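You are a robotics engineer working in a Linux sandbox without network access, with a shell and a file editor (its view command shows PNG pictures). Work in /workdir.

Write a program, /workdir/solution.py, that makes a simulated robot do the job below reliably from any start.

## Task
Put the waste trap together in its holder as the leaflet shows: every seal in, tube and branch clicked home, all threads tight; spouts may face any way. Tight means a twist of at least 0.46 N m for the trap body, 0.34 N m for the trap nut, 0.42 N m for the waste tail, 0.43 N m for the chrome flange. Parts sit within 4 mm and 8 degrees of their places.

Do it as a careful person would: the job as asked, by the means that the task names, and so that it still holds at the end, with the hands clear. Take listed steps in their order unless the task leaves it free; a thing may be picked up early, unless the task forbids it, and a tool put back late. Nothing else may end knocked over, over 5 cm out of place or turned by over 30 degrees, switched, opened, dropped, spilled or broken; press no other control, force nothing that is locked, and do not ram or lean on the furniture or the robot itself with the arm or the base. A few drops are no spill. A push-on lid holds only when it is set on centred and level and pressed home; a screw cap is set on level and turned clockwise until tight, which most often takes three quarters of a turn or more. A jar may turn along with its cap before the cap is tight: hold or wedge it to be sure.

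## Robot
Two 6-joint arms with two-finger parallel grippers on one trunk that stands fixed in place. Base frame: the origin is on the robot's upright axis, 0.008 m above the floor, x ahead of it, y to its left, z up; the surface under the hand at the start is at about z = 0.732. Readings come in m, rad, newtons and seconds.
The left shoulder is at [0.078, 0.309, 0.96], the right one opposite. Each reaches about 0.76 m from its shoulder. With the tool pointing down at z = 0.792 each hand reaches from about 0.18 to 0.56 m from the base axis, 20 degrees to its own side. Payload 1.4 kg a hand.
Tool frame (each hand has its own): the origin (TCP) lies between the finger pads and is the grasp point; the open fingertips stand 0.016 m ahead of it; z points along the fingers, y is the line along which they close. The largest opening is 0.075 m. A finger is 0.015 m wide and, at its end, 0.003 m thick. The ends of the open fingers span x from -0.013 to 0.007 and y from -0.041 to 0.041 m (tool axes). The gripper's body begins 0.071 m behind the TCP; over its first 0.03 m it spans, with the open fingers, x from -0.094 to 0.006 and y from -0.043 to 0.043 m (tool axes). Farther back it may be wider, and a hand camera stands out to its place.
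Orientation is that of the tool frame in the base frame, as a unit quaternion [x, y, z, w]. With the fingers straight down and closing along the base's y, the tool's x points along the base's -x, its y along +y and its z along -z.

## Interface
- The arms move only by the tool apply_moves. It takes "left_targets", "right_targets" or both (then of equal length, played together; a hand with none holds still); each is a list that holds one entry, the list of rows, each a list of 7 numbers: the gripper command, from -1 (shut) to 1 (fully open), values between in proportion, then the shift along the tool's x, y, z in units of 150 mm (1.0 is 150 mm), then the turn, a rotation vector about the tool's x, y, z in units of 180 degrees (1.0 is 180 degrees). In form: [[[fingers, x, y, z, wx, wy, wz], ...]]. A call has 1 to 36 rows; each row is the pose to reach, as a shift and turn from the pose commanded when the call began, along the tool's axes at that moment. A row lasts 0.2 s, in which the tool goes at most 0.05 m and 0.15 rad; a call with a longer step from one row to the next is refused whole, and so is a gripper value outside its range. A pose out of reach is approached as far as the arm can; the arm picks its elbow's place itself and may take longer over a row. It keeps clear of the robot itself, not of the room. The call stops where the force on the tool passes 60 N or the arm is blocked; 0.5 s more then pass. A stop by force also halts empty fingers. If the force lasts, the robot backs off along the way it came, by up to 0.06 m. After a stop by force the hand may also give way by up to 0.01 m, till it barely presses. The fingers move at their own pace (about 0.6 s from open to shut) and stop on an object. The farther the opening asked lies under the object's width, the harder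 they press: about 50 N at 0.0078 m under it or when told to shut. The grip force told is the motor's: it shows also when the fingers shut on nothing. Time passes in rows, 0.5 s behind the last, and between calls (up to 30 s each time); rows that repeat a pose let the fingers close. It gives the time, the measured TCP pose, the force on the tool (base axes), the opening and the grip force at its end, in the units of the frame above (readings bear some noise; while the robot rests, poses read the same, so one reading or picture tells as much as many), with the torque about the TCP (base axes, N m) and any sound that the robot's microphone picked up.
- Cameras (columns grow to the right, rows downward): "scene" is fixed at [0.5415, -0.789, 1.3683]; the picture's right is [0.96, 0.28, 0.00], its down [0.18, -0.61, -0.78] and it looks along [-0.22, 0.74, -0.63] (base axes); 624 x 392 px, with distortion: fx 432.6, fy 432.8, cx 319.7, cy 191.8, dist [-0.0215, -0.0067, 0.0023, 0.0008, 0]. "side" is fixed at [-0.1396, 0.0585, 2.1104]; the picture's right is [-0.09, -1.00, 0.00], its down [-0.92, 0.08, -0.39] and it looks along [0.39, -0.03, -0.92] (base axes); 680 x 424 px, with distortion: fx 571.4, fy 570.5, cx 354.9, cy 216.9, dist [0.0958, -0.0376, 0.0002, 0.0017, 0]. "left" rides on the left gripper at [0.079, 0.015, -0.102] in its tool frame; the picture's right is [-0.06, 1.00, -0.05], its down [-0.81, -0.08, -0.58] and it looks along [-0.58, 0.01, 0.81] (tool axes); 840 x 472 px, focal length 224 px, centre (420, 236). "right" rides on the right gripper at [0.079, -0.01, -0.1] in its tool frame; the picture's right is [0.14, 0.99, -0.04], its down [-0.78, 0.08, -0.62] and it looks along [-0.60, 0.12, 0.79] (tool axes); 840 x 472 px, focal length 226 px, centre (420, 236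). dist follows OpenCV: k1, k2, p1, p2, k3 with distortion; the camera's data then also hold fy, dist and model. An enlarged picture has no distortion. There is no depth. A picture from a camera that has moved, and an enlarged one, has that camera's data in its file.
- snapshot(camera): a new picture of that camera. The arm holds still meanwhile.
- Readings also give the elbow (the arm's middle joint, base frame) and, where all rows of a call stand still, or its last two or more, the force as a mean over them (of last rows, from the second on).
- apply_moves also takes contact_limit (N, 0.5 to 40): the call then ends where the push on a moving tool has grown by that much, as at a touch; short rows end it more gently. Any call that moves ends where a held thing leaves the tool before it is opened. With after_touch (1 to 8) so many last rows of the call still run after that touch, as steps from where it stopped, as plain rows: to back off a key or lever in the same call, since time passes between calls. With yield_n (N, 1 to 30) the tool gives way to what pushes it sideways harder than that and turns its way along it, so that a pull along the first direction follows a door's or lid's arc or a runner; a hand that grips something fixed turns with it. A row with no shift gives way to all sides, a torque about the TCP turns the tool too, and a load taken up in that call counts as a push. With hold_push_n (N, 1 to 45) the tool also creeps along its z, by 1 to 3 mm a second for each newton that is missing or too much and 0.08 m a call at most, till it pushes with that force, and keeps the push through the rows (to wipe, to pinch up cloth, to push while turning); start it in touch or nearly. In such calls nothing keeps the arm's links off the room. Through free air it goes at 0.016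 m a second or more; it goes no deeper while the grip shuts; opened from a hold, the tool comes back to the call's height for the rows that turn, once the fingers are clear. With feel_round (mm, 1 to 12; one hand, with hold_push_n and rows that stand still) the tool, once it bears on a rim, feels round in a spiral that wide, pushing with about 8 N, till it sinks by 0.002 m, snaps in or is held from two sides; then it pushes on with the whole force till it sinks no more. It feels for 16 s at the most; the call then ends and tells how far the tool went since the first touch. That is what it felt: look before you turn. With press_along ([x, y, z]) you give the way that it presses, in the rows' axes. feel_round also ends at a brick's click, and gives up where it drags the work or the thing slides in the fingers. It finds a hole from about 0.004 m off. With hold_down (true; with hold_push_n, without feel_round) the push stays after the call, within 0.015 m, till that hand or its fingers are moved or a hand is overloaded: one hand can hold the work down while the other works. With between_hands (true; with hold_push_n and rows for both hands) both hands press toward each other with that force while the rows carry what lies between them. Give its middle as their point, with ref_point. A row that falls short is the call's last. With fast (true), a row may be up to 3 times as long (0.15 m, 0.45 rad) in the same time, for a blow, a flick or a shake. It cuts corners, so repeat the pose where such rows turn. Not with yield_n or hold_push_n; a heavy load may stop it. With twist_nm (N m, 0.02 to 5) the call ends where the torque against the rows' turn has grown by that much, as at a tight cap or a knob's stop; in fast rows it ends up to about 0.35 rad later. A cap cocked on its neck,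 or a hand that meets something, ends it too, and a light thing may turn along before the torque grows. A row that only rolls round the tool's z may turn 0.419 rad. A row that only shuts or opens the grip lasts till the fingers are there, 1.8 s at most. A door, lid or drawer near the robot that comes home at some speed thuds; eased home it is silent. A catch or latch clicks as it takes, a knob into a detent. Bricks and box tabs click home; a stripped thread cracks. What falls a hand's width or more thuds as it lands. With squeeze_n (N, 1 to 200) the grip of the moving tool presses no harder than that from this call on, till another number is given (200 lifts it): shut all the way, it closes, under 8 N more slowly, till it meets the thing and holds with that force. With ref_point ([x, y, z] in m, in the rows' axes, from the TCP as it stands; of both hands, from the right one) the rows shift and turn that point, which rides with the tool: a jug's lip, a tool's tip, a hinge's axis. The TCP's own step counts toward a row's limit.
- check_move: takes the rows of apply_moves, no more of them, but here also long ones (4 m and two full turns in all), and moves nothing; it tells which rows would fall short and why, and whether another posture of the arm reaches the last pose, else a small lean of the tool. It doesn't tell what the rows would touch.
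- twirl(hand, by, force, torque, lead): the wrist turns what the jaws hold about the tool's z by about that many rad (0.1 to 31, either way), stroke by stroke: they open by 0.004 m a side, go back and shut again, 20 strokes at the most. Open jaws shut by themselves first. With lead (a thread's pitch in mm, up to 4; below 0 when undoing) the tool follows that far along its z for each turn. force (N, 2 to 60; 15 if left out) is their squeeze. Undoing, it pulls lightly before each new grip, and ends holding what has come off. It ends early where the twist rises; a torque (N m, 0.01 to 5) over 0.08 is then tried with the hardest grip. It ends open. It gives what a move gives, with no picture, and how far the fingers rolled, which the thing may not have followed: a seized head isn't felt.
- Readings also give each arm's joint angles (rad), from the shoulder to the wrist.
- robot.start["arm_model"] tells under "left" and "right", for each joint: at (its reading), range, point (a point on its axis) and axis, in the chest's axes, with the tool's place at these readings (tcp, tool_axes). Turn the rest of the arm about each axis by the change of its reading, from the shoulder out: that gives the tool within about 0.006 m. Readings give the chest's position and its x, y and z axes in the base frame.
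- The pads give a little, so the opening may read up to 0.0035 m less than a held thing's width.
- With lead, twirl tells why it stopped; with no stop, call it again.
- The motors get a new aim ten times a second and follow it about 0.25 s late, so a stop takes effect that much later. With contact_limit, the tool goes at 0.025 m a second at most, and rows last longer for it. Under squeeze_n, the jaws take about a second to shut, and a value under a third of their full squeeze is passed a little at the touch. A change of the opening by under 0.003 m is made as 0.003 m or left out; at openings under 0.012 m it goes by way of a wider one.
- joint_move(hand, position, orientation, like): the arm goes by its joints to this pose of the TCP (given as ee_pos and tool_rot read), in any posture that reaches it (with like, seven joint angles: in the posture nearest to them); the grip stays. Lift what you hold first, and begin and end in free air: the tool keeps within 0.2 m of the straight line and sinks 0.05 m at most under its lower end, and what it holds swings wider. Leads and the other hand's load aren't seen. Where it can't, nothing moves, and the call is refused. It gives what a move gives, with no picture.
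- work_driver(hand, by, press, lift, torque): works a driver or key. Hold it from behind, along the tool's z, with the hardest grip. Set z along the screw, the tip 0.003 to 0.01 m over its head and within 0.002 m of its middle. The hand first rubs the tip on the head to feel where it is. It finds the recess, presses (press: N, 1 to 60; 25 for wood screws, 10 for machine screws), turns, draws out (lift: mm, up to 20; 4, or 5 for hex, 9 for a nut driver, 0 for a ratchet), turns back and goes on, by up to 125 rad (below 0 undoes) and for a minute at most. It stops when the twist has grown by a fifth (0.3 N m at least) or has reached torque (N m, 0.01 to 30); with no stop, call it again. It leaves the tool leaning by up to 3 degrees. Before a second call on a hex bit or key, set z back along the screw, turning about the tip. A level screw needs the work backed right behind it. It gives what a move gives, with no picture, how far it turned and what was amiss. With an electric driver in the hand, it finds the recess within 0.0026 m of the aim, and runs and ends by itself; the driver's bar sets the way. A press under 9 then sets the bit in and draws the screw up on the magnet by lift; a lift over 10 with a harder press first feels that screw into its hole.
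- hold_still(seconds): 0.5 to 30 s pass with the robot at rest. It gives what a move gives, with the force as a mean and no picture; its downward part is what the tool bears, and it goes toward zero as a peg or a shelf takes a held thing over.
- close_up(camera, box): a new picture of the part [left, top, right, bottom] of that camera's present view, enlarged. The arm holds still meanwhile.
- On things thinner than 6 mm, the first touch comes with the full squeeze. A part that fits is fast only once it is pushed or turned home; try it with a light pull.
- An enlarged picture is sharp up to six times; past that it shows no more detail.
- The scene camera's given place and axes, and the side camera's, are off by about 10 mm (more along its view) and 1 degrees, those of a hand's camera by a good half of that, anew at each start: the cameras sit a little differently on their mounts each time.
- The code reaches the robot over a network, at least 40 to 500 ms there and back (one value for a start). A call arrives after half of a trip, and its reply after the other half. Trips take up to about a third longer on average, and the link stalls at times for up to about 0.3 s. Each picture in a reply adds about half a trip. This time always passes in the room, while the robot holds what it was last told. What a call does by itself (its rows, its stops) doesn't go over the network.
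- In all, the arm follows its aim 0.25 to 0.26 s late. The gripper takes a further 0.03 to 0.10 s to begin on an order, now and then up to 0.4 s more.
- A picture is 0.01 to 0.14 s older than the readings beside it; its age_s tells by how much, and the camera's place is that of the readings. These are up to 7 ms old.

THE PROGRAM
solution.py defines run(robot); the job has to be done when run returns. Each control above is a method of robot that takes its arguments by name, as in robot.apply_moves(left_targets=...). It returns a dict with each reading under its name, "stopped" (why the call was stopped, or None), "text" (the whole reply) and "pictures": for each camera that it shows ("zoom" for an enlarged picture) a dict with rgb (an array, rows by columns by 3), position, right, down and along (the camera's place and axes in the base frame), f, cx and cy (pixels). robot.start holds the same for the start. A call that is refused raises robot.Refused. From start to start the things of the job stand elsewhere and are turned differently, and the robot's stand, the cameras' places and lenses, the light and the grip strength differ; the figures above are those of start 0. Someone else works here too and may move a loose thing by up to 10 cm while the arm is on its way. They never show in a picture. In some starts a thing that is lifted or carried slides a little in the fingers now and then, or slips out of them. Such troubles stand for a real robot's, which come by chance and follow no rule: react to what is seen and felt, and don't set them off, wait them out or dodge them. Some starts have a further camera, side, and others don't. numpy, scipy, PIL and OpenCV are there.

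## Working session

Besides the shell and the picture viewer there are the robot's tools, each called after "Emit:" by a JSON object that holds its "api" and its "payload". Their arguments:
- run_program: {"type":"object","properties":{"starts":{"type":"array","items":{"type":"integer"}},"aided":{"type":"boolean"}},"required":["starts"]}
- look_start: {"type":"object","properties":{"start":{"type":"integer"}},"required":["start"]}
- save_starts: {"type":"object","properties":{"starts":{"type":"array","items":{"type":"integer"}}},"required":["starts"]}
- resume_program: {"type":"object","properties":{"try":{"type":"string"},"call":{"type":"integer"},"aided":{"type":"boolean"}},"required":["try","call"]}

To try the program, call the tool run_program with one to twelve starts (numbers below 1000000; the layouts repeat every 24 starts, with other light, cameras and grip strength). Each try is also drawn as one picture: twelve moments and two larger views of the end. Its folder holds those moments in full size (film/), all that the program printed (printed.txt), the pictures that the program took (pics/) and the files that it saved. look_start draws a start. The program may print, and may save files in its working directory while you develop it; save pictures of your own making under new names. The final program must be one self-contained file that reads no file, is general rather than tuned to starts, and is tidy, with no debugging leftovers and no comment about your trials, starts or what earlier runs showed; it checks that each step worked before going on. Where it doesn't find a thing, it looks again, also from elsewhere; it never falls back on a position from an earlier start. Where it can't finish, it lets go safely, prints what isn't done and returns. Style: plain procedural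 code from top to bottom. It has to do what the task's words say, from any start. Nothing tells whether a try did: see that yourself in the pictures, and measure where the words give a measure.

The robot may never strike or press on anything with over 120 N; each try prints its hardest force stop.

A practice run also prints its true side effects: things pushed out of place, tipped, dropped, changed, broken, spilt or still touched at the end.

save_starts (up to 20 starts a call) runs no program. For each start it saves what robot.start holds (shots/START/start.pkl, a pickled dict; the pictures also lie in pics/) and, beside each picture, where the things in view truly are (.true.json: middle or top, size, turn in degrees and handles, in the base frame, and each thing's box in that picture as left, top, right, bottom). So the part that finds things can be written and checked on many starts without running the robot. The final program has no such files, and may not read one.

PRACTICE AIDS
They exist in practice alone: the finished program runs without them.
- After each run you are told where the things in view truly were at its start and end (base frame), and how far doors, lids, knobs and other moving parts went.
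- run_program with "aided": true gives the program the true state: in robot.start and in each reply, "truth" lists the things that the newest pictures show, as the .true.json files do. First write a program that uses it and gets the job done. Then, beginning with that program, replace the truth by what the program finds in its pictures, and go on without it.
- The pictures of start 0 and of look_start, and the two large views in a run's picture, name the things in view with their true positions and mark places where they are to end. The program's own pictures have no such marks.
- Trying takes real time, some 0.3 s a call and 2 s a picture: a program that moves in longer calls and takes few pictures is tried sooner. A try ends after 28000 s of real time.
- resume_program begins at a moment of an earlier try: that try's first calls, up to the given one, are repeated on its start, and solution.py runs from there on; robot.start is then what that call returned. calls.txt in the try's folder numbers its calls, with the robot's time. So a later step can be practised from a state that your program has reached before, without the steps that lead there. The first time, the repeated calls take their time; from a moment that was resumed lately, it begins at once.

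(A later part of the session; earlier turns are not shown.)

View /workdir/dev/a.png

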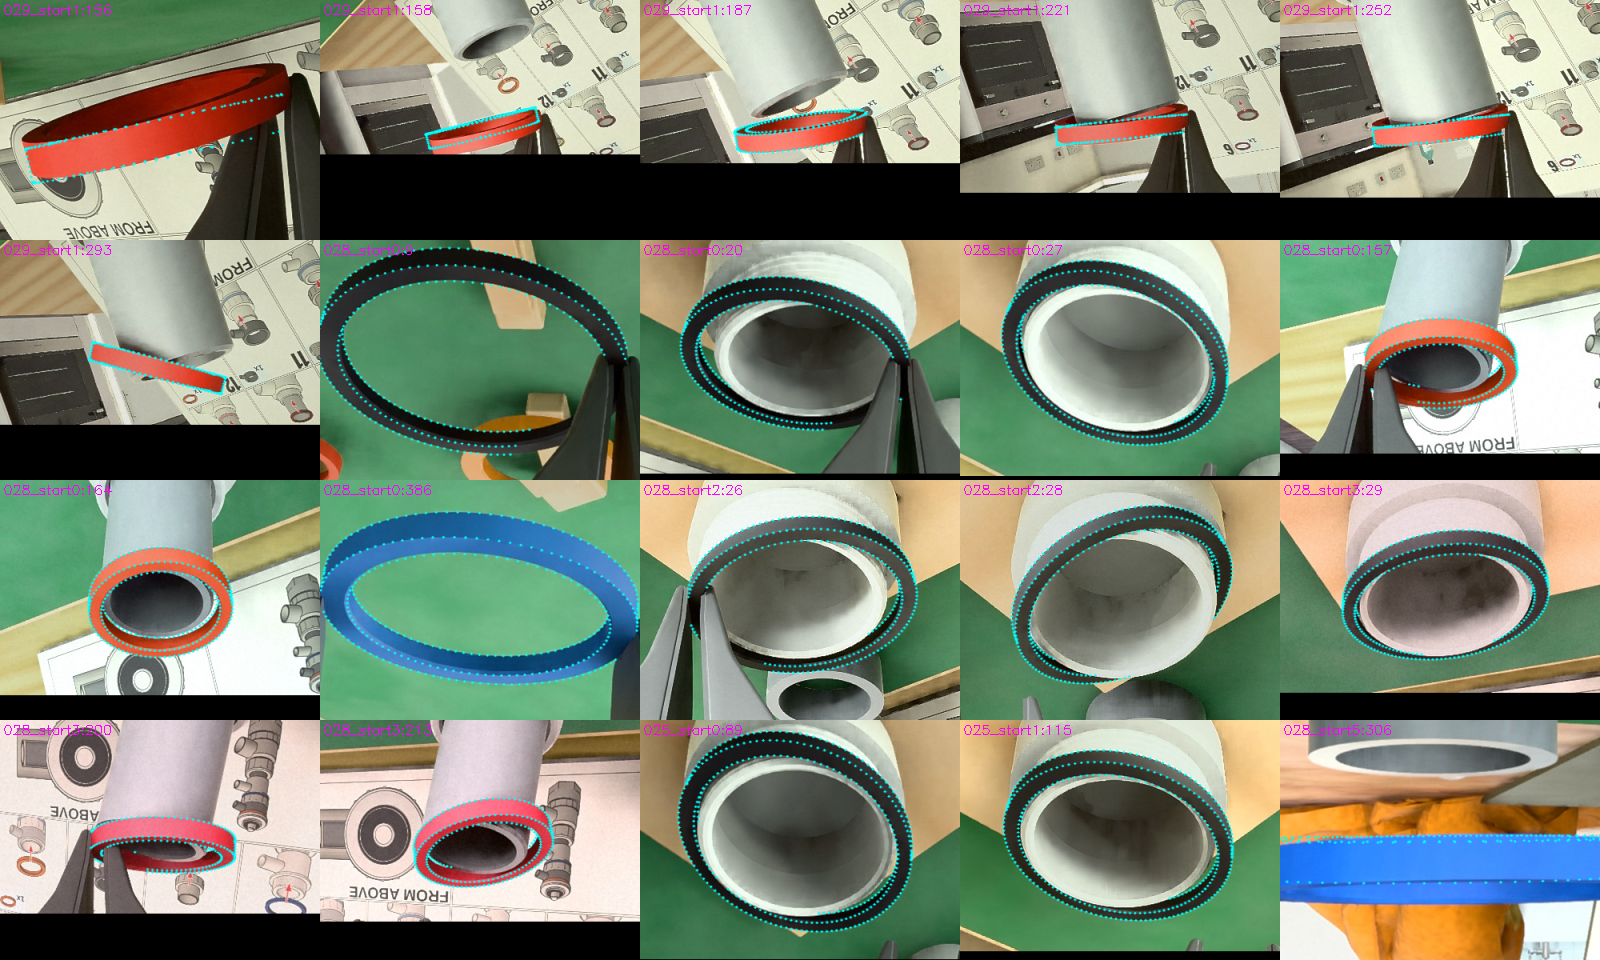

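```bash
cd /workdir && wc -l src/*.py dev/*.py dev/*.sh && cat src/a_kin.py src/b_arm.py
```

```text
    92 src/a_kin.py
   228 src/b_arm.py
    58 src/d_shape.py
   242 src/e_fit.py
   120 src/f_cal.py
   246 src/g_find.py
   216 src/h_plan.py
    63 src/i_survey.py
   216 src/j_work.py
   289 src/k_fit.py
    38 dev/an1.py
    19 dev/an2.py
     8 dev/an3.py
    11 dev/an4.py
     7 dev/an5.py
    29 dev/ba.py
    45 dev/ba2.py
    47 dev/base0.py
    87 dev/dbg.py
    18 dev/e1.py
     4 dev/e10.py
    22 dev/e11.py
    34 dev/e2.py
    39 dev/e3.py
    15 dev/e4.py
    27 dev/e5.py
     4 dev/e6.py
    25 dev/e7.py
     4 dev/e8.py
    17 dev/e9.py
    14 dev/f1.py
    18 dev/f2.py
    35 dev/kin.py
    50 dev/ld.py
    49 dev/mock.py
    10 dev/mont.py
    42 dev/prof.py
     9 dev/r1.py
    22 dev/r2.py
    18 dev/r3.py
     6 dev/r4.py
     9 dev/raw.py
    11 dev/sm.py
     6 dev/t1.py
    11 dev/t10.py
    10 dev/t11.py
     7 dev/t12.py
    24 dev/t13.py
    31 dev/t2.py
    10 dev/t3.py
    12 dev/t4.py
    15 dev/t5.py
    12 dev/t6.py
    12 dev/t7.py
    11 dev/t8.py
    13 dev/t9.py
    10 dev/tab.py
     9 dev/tab2.py
    11 dev/tab3.py
     9 dev/truth.py
    67 dev/x.py
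     2 dev/last.sh
     3 dev/lg.sh
     3 dev/mk.sh
  2851 total
import cv2
import numpy as np
from scipy import ndimage
from scipy.optimize import linear_sum_assignment
from scipy.spatial.transform import Rotation

MM = 0.001
DEG = np.pi / 180
UP = np.array([0.0, 0.0, 1.0])
HANDS = ("left", "right")
SIDE = {"left": 1, "right": -1}
FULL_GAP = 0.075
PINCH = np.array([0.0, 0.0, 0.008])  # the spot between the pads through which a held part's axis runs

# Arm: swing, shoulder, elbow, wrist pitch, wrist yaw, roll (the same signs for both arms).
UPPER_ARM, FOREARM, ELBOW_KINK = 0.264, 0.2522, 0.2402
WRIST_LINK, HAND_LINK, HAND_OFFSET = 0.074, 0.1664, 0.044
JOINT_LOW = np.array([-2.0, -1.536, 0.45, -1.536, -1.536, -2.059])
JOINT_HIGH = np.array([2.0, 2.059, 3.054, 1.536, 1.536, 2.059])

# What the program knows: the robot, its last reply, the hands, the board and the parts.
world = {}


# ---------------------------------------------------------------- geometry

def unit(v):
    return v / np.maximum(np.linalg.norm(v, axis=-1, keepdims=True), 1e-12)


def turn(vector):
    return Rotation.from_rotvec(vector).as_matrix()


def turn_vector(matrix):
    return Rotation.from_matrix(matrix).as_rotvec()


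def heading(angle):
    return np.stack([np.cos(angle), np.sin(angle), 0.0 * angle], -1)


def tool_axes(azimuth, lean):
    """Tool axes with a level closing line; the fingers lean from straight down toward the azimuth."""
    azimuth, lean = np.broadcast_arrays(np.asarray(azimuth, float), np.asarray(lean, float))
    ahead, cos, sin = heading(azimuth), np.cos(lean)[..., None], np.sin(lean)[..., None]
    return np.stack([-cos * ahead - sin * UP, heading(azimuth + np.pi / 2), sin * ahead - cos * UP], -1)


def shoulder(hand):
    return np.array([0.06, 0.3 * SIDE[hand], 0.96])


def arm_at(hand, q):
    """Tool position, tool axes, and the shoulder, elbow, wrist and hand joints' places."""
    swing, lift, bend, pitch, yaw, roll = np.moveaxis(np.asarray(q, float), -1, 0)
    out, across = heading(swing), heading(swing + np.pi / 2)

    def direction(angle):
        return np.sin(angle)[..., None] * out + np.cos(angle)[..., None] * UP

    root = shoulder(hand) + 0.02 * out
    elbow = root + UPPER_ARM * direction(lift)
    wrist = elbow + FOREARM * direction(lift + bend - ELBOW_KINK)
    link, level_x = direction(lift + bend + pitch), direction(lift + bend + pitch + np.pi / 2)
    knuckle = wrist + WRIST_LINK * link
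    z = np.cos(yaw)[..., None] * link + np.sin(yaw)[..., None] * across
    x = np.cos(roll)[..., None] * level_x + np.sin(roll)[..., None] * np.cross(z, level_x)
    axes = np.stack([x, np.cross(z, x), z], -1)
    return knuckle + HAND_LINK * z + HAND_OFFSET * x, axes, np.stack([root, elbow, wrist, knuckle], -2)


def joints_for(hand, position, axes):
    x, z = axes[..., 0], axes[..., 2]
    knuckle = position - HAND_LINK * z - HAND_OFFSET * x - shoulder(hand)
    swing = np.arctan2(knuckle[..., 1], knuckle[..., 0])
    out, across = heading(swing), heading(swing + np.pi / 2)
    yaw = np.arcsin(np.clip((z * across).sum(-1), -1, 1))
    link = np.arctan2((z * out).sum(-1), z[..., 2])
    link = np.where(link < -np.pi / 4, link + 2 * np.pi, link)
    far = (knuckle * out).sum(-1) - 0.02 - WRIST_LINK * np.sin(link)
    high = knuckle[..., 2] - WRIST_LINK * np.cos(link)
    bend = np.arccos(np.clip((far ** 2 + high ** 2 - UPPER_ARM ** 2 - FOREARM ** 2) / (2 * UPPER_ARM * FOREARM), -1, 1))
    lift = np.arctan2(far, high) - np.arctan2(FOREARM * np.sin(bend), UPPER_ARM + FOREARM * np.cos(bend))
    level_x = np.cos(link)[..., None] * out - np.sin(link)[..., None] * UP
    roll = np.arctan2((x * np.cross(z, level_x)).sum(-1), (x * level_x).sum(-1))
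    return np.stack([swing, lift, bend + ELBOW_KINK, link - lift - bend - ELBOW_KINK, yaw, roll], -1)


def joint_room(q):
    """How far, in rad, the joint that is nearest to an end of its range is from it."""
    return np.minimum(q - JOINT_LOW, JOINT_HIGH - q).min(-1)


# ---------------------------------------------------------------- readings and motion

JOINT_STIFFNESS = np.array([80.0, 80.0, 80.0, 10.0, 10.0, 10.0])  # N m per rad by which the command leads a joint
JOINT_LAG = np.array([0.22, 0.78, 0.66, 0.44, 0.4, 0.42]) * DEG  # how far friction holds a joint back
JOINT_DROOP = np.array([0, 0.18, 0.2, 0, 0, 0]) * DEG
JOINT_PLAY = np.array([0.17, 0, 0, 0, 0, 0]) * DEG  # how far a link that gravity does not load trails its motor
JOINT_SAG = (0.5, 1.9, 2.1)  # degrees per metre of lever, for shoulder, elbow and wrist
FINE_JOINTS = [1, 3, 4]  # the joints that take small steps well
WIND_UP = 0.05  # the gears give by this share of the command's lead


def call(control, **arguments):
    reply = getattr(world["robot"], control)(**arguments)
    if "time_s" in reply:
        world["reply"] = reply
    return reply


def reading(hand, name):
    return np.array(world["reply"][f"{hand}_{name}"], float)


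def read_joints(hand):
    return joints_for(hand, reading(hand, "ee_pos"), Rotation.from_quat(reading(hand, "tool_rot")).as_matrix())


def trailing(hand):
    """How far the links are behind their motors."""
    return world[hand]["play"] + WIND_UP * (world[hand]["aim"] - read_joints(hand))


def joint_errors(hand, q, fit):
    """What the true joint angles have beyond the motors' readings: zero offsets and sag."""
    _, axes, (root, elbow, wrist, knuckle) = arm_at(hand, q)
    out, weight = heading(q[0]), knuckle + 0.06 * axes[:, 2]
    levers = np.array([0.0, (0.6 * elbow + 0.6 * wrist + weight - 2.2 * root) @ out,
                       (0.5 * wrist + weight - 1.5 * elbow) @ out, (weight - wrist) @ out, 0.0, 0.0])
    return DEG * (fit[:6] + levers * np.array([0.0, *fit[12:15], 0.0, 0.0]))


def true_joints(hand):
    q = read_joints(hand) - trailing(hand)
    return q + joint_errors(hand, q, world[hand]["fit"])


def true_pose(hand):
    return arm_at(hand, true_joints(hand))[:2]


def motor_joints(hand, q):
    fit = world[hand]["fit"]
    return q - joint_errors(hand, q - joint_errors(hand, q, fit), fit)


def command(hand, waypoints, gap=None, grip=None, speed=1.0, rest=0, **options):
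    """Lead the commanded joints through the waypoints, and return why the motion was stopped, if it was.

    The fingers go to the opening grip before the arm moves, or to the opening gap on the way.
    """
    state = world[hand]
    state["gap"] = next(opening for opening in (grip, gap, state["gap"]) if opening is not None)
    line = [state["aim"]] * (1 if grip is None else 2)
    for q in waypoints:
        q = np.clip(q + max(JOINT_LOW[2] - q[2], 0) * np.array([0, -0.5, 1, -0.5, 0, 0]), JOINT_LOW, JOINT_HIGH)
        positions, axes, _ = arm_at(hand, np.linspace(line[-1], q, 9))
        shift = np.linalg.norm(np.diff(positions, axis=0), axis=1).max()
        swing = np.linalg.norm(turn_vector(axes[1:] @ axes[:-1].transpose(0, 2, 1)), axis=1).max()
        steps = max(1, int(np.ceil(8 * max(shift / 0.045, swing / 0.14) / speed)))
        line += list(np.linspace(line[-1], q, steps + 1)[1:])
    line = line[1:] + [line[-1]] * rest
    for first in range(0, len(line), 36):
        chunk = np.array(line[first:first + 36])
        origin, frame, _ = arm_at(hand, state["aim"])
        positions, axes, _ = arm_at(hand, chunk)
        rows = np.c_[np.full(len(chunk), 2 * state["gap"] / FULL_GAP - 1), (positions - origin) @ frame / 0.15,
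                     turn_vector(frame.T @ axes) / np.pi]
        reply = call("apply_moves", **{f"{hand}_targets": [rows.tolist()]}, **options)
        for aim in chunk:
            lead = state["lead"] + aim - state["aim"]
            state.update(aim=aim, lead=np.clip(lead, -JOINT_LAG, JOINT_LAG))
            state["play"] = np.clip(state["play"] + lead - state["lead"], -JOINT_PLAY, JOINT_PLAY)
        if reply["stopped"]:
            state.update(aim=read_joints(hand), lead=0.0)
            return reply["stopped"]
    return None


def work_point(hand, q):
    """Where the held part's foot is, or else the spot between the fingertips."""
    position, axes, _ = arm_at(hand, q)
    return position + axes @ (world[hand]["load"]["foot"] if world[hand]["load"] else PINCH)


def jacobian(hand, q):
    """How the work point moves with each joint."""
    return (work_point(hand, q + 1e-5 * np.eye(6)) - work_point(hand, q)).T / 1e-5


def fine_step(hand, q, shift, joints=FINE_JOINTS):
    """The turns of some joints that shift the work point; two joints see to the level part of the shift only."""
    step = np.zeros(6)
    step[joints] = np.linalg.lstsq(jacobian(hand, q)[:len(joints), joints], shift[:len(joints)], rcond=0.1)[0]
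    return step


def without_jerks(hand, waypoints):
    """Swing and elbow jerk when they are asked for a small step: leave such steps to shoulder and wrist."""
    path, now = np.array(waypoints), true_joints(hand)
    for joint in np.eye(6)[[0, 2]]:
        spared = (path - now) * joint
        other = path - spared + [fine_step(hand, q, jacobian(hand, q) @ step) for q, step in zip(path, spared)]
        askew = np.linalg.norm(arm_at(hand, other)[1][..., 2] - arm_at(hand, path)[1][..., 2], axis=1).max()
        if askew < 1.5 * DEG and np.abs(work_point(hand, other) - work_point(hand, path)).max() < 0.5 * MM:
            path = other
    return path


def go(hand, waypoints, push=0.0, **options):
    """Move through true joint angles, leading each joint by what its friction holds back; push is in newtons."""
    path, last = [], read_joints(hand) - trailing(hand)
    way = np.clip((world[hand]["aim"] - last + JOINT_DROOP) / (JOINT_LAG + JOINT_PLAY), -1, 1)
    for q, force in zip(without_jerks(hand, waypoints), np.broadcast_to(push, len(waypoints))):
        motors = motor_joints(hand, q)
        way, last = np.clip(way + (motors - last) / (0.12 * DEG), -1, 1), motors
        path.append(motors + (JOINT_LAG + JOINT_PLAY) * way - JOINT_DROOP - force * jacobian(hand, q)[2] / JOINT_STIFFNESS)
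    return command(hand, path, **options)


def miss(hand, q):
    """The way from the work point to where the true joint angles q would have it."""
    return work_point(hand, q) - work_point(hand, true_joints(hand))


def is_at(hand, q, sideways, upward):
    way = miss(hand, q)
    return np.hypot(*way[:2]) < sideways * MM and abs(way[2]) < upward * MM


def settle(hand, q, sideways=1.2, upward=1.6, tries=4):
    """Correct the command until the work point is within so many millimetres of where the joint angles q have it."""
    if not is_at(hand, q, 7, 9):
        go(hand, [q], speed=0.3)
    for _ in range(tries):
        if is_at(hand, q, sideways, upward):
            break
        joints = FINE_JOINTS[1:] if is_at(hand, q, np.inf, upward) else FINE_JOINTS
        step = np.clip(fine_step(hand, true_joints(hand), miss(hand, q), joints), -1.5 * DEG, 1.5 * DEG)
        lead = world[hand]["aim"] - read_joints(hand) + JOINT_DROOP
        slack = np.clip(JOINT_LAG - lead * np.sign(step), 0, None) * np.sign(step)
        start = world[hand]["aim"] + slack * np.clip(np.abs(step) / (0.12 * DEG), 0, 1)
        if command(hand, [start + share * step for share in (0.4, 0.9)]):
            break


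def rise(hand, height, **options):
    position, axes = true_pose(hand)
    for _ in range(3):
        start = true_pose(hand)[0]
        if not go(hand, [joints_for(hand, start + share * (position + height * UP - start), axes)
                         for share in (0.15, 0.5, 0.85, 1)], **options):
            break


def wake(robot):
    world.clear()
    world.update(robot=robot, reply=robot.start, fitted=["trap cup"], missing=set())
    for hand in HANDS:
        model, picture = robot.start["arm_model"][hand], robot.start["pictures"][hand]
        axes = Rotation.from_matrix(np.transpose(model["tool_axes"])).as_matrix()
        position = np.add(model["tcp"], robot.start["chest position"])
        world[hand] = dict(aim=read_joints(hand), lead=0.0, play=0.0, gap=FULL_GAP, load=None,
                           fit=np.r_[np.zeros(12), JOINT_SAG], lens=picture,
                           mount=(axes.T @ (picture["position"] - position), axes.T @ told_axes(picture)))


# ---------------------------------------------------------------- cameras

def told_axes(picture):
    return Rotation.from_matrix(np.transpose([picture["right"], picture["down"], picture["along"]])).as_matrix()


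def camera_on(hand, q, fit):
    """Place and axes of a hand's camera at true joint angles."""
    position, axes, _ = arm_at(hand, q)
    place, frame = world[hand]["mount"]
    axes = axes @ turn(fit[9:12] * DEG)
    return position + axes @ (place + fit[6:9] * MM), axes @ frame


def locate_camera(view, fit=None):
    hand, q = view["hand"], view["motors"]
    fit = world[hand]["fit"] if fit is None else fit
    view["q"] = q + joint_errors(hand, q, fit)
    view["place"], view["axes"] = camera_on(hand, view["q"], fit)
    return view


def project(view, points):
    """Array coordinates (column, row) of points in a view."""
    seen = (points - view["place"]) @ view["axes"]
    return view["f"] * seen[..., :2] / np.maximum(seen[..., 2:], 1e-6) + view["centre"]


def rays(view, pixels):
    flat = (np.asarray(pixels, float) - view["centre"]) / view["f"]
    return unit(np.concatenate([flat, np.ones_like(flat[..., :1])], -1)) @ view["axes"].T


def look(hand, around=None):
    """A picture of the hand's camera, enlarged on the points given."""
    if around is None:
        picture = call("snapshot", camera=hand)["pictures"][hand]
    else:
        lens = world[hand]["lens"]
        size = np.array(lens["rgb"].shape[1::-1])
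        wide = locate_camera(dict(hand=hand, motors=read_joints(hand), f=lens["f"], centre=size / 2))
        pixels = np.clip(project(wide, np.reshape(around, (-1, 3))), 0, size)
        half = size / 2 * np.clip((np.ptp(pixels, axis=0) / size).max(), 1 / 6, 0.95)
        middle = np.clip((pixels.min(0) + pixels.max(0)) / 2, half, size - half)
        box = [int(round(v)) for v in (*(middle - half), *(middle + half))]
        picture = call("close_up", camera=hand, box=box)["pictures"]["zoom"]
    place, frame = world[hand]["mount"]
    axes = told_axes(picture) @ frame.T
    return locate_camera(dict(hand=hand, rgb=picture["rgb"], f=picture["f"], gap=float(reading(hand, "finger_gap")),
                              centre=np.array([picture["cx"], picture["cy"]]) - 0.5,
                              motors=joints_for(hand, picture["position"] - axes @ place, axes) - trailing(hand)))
```

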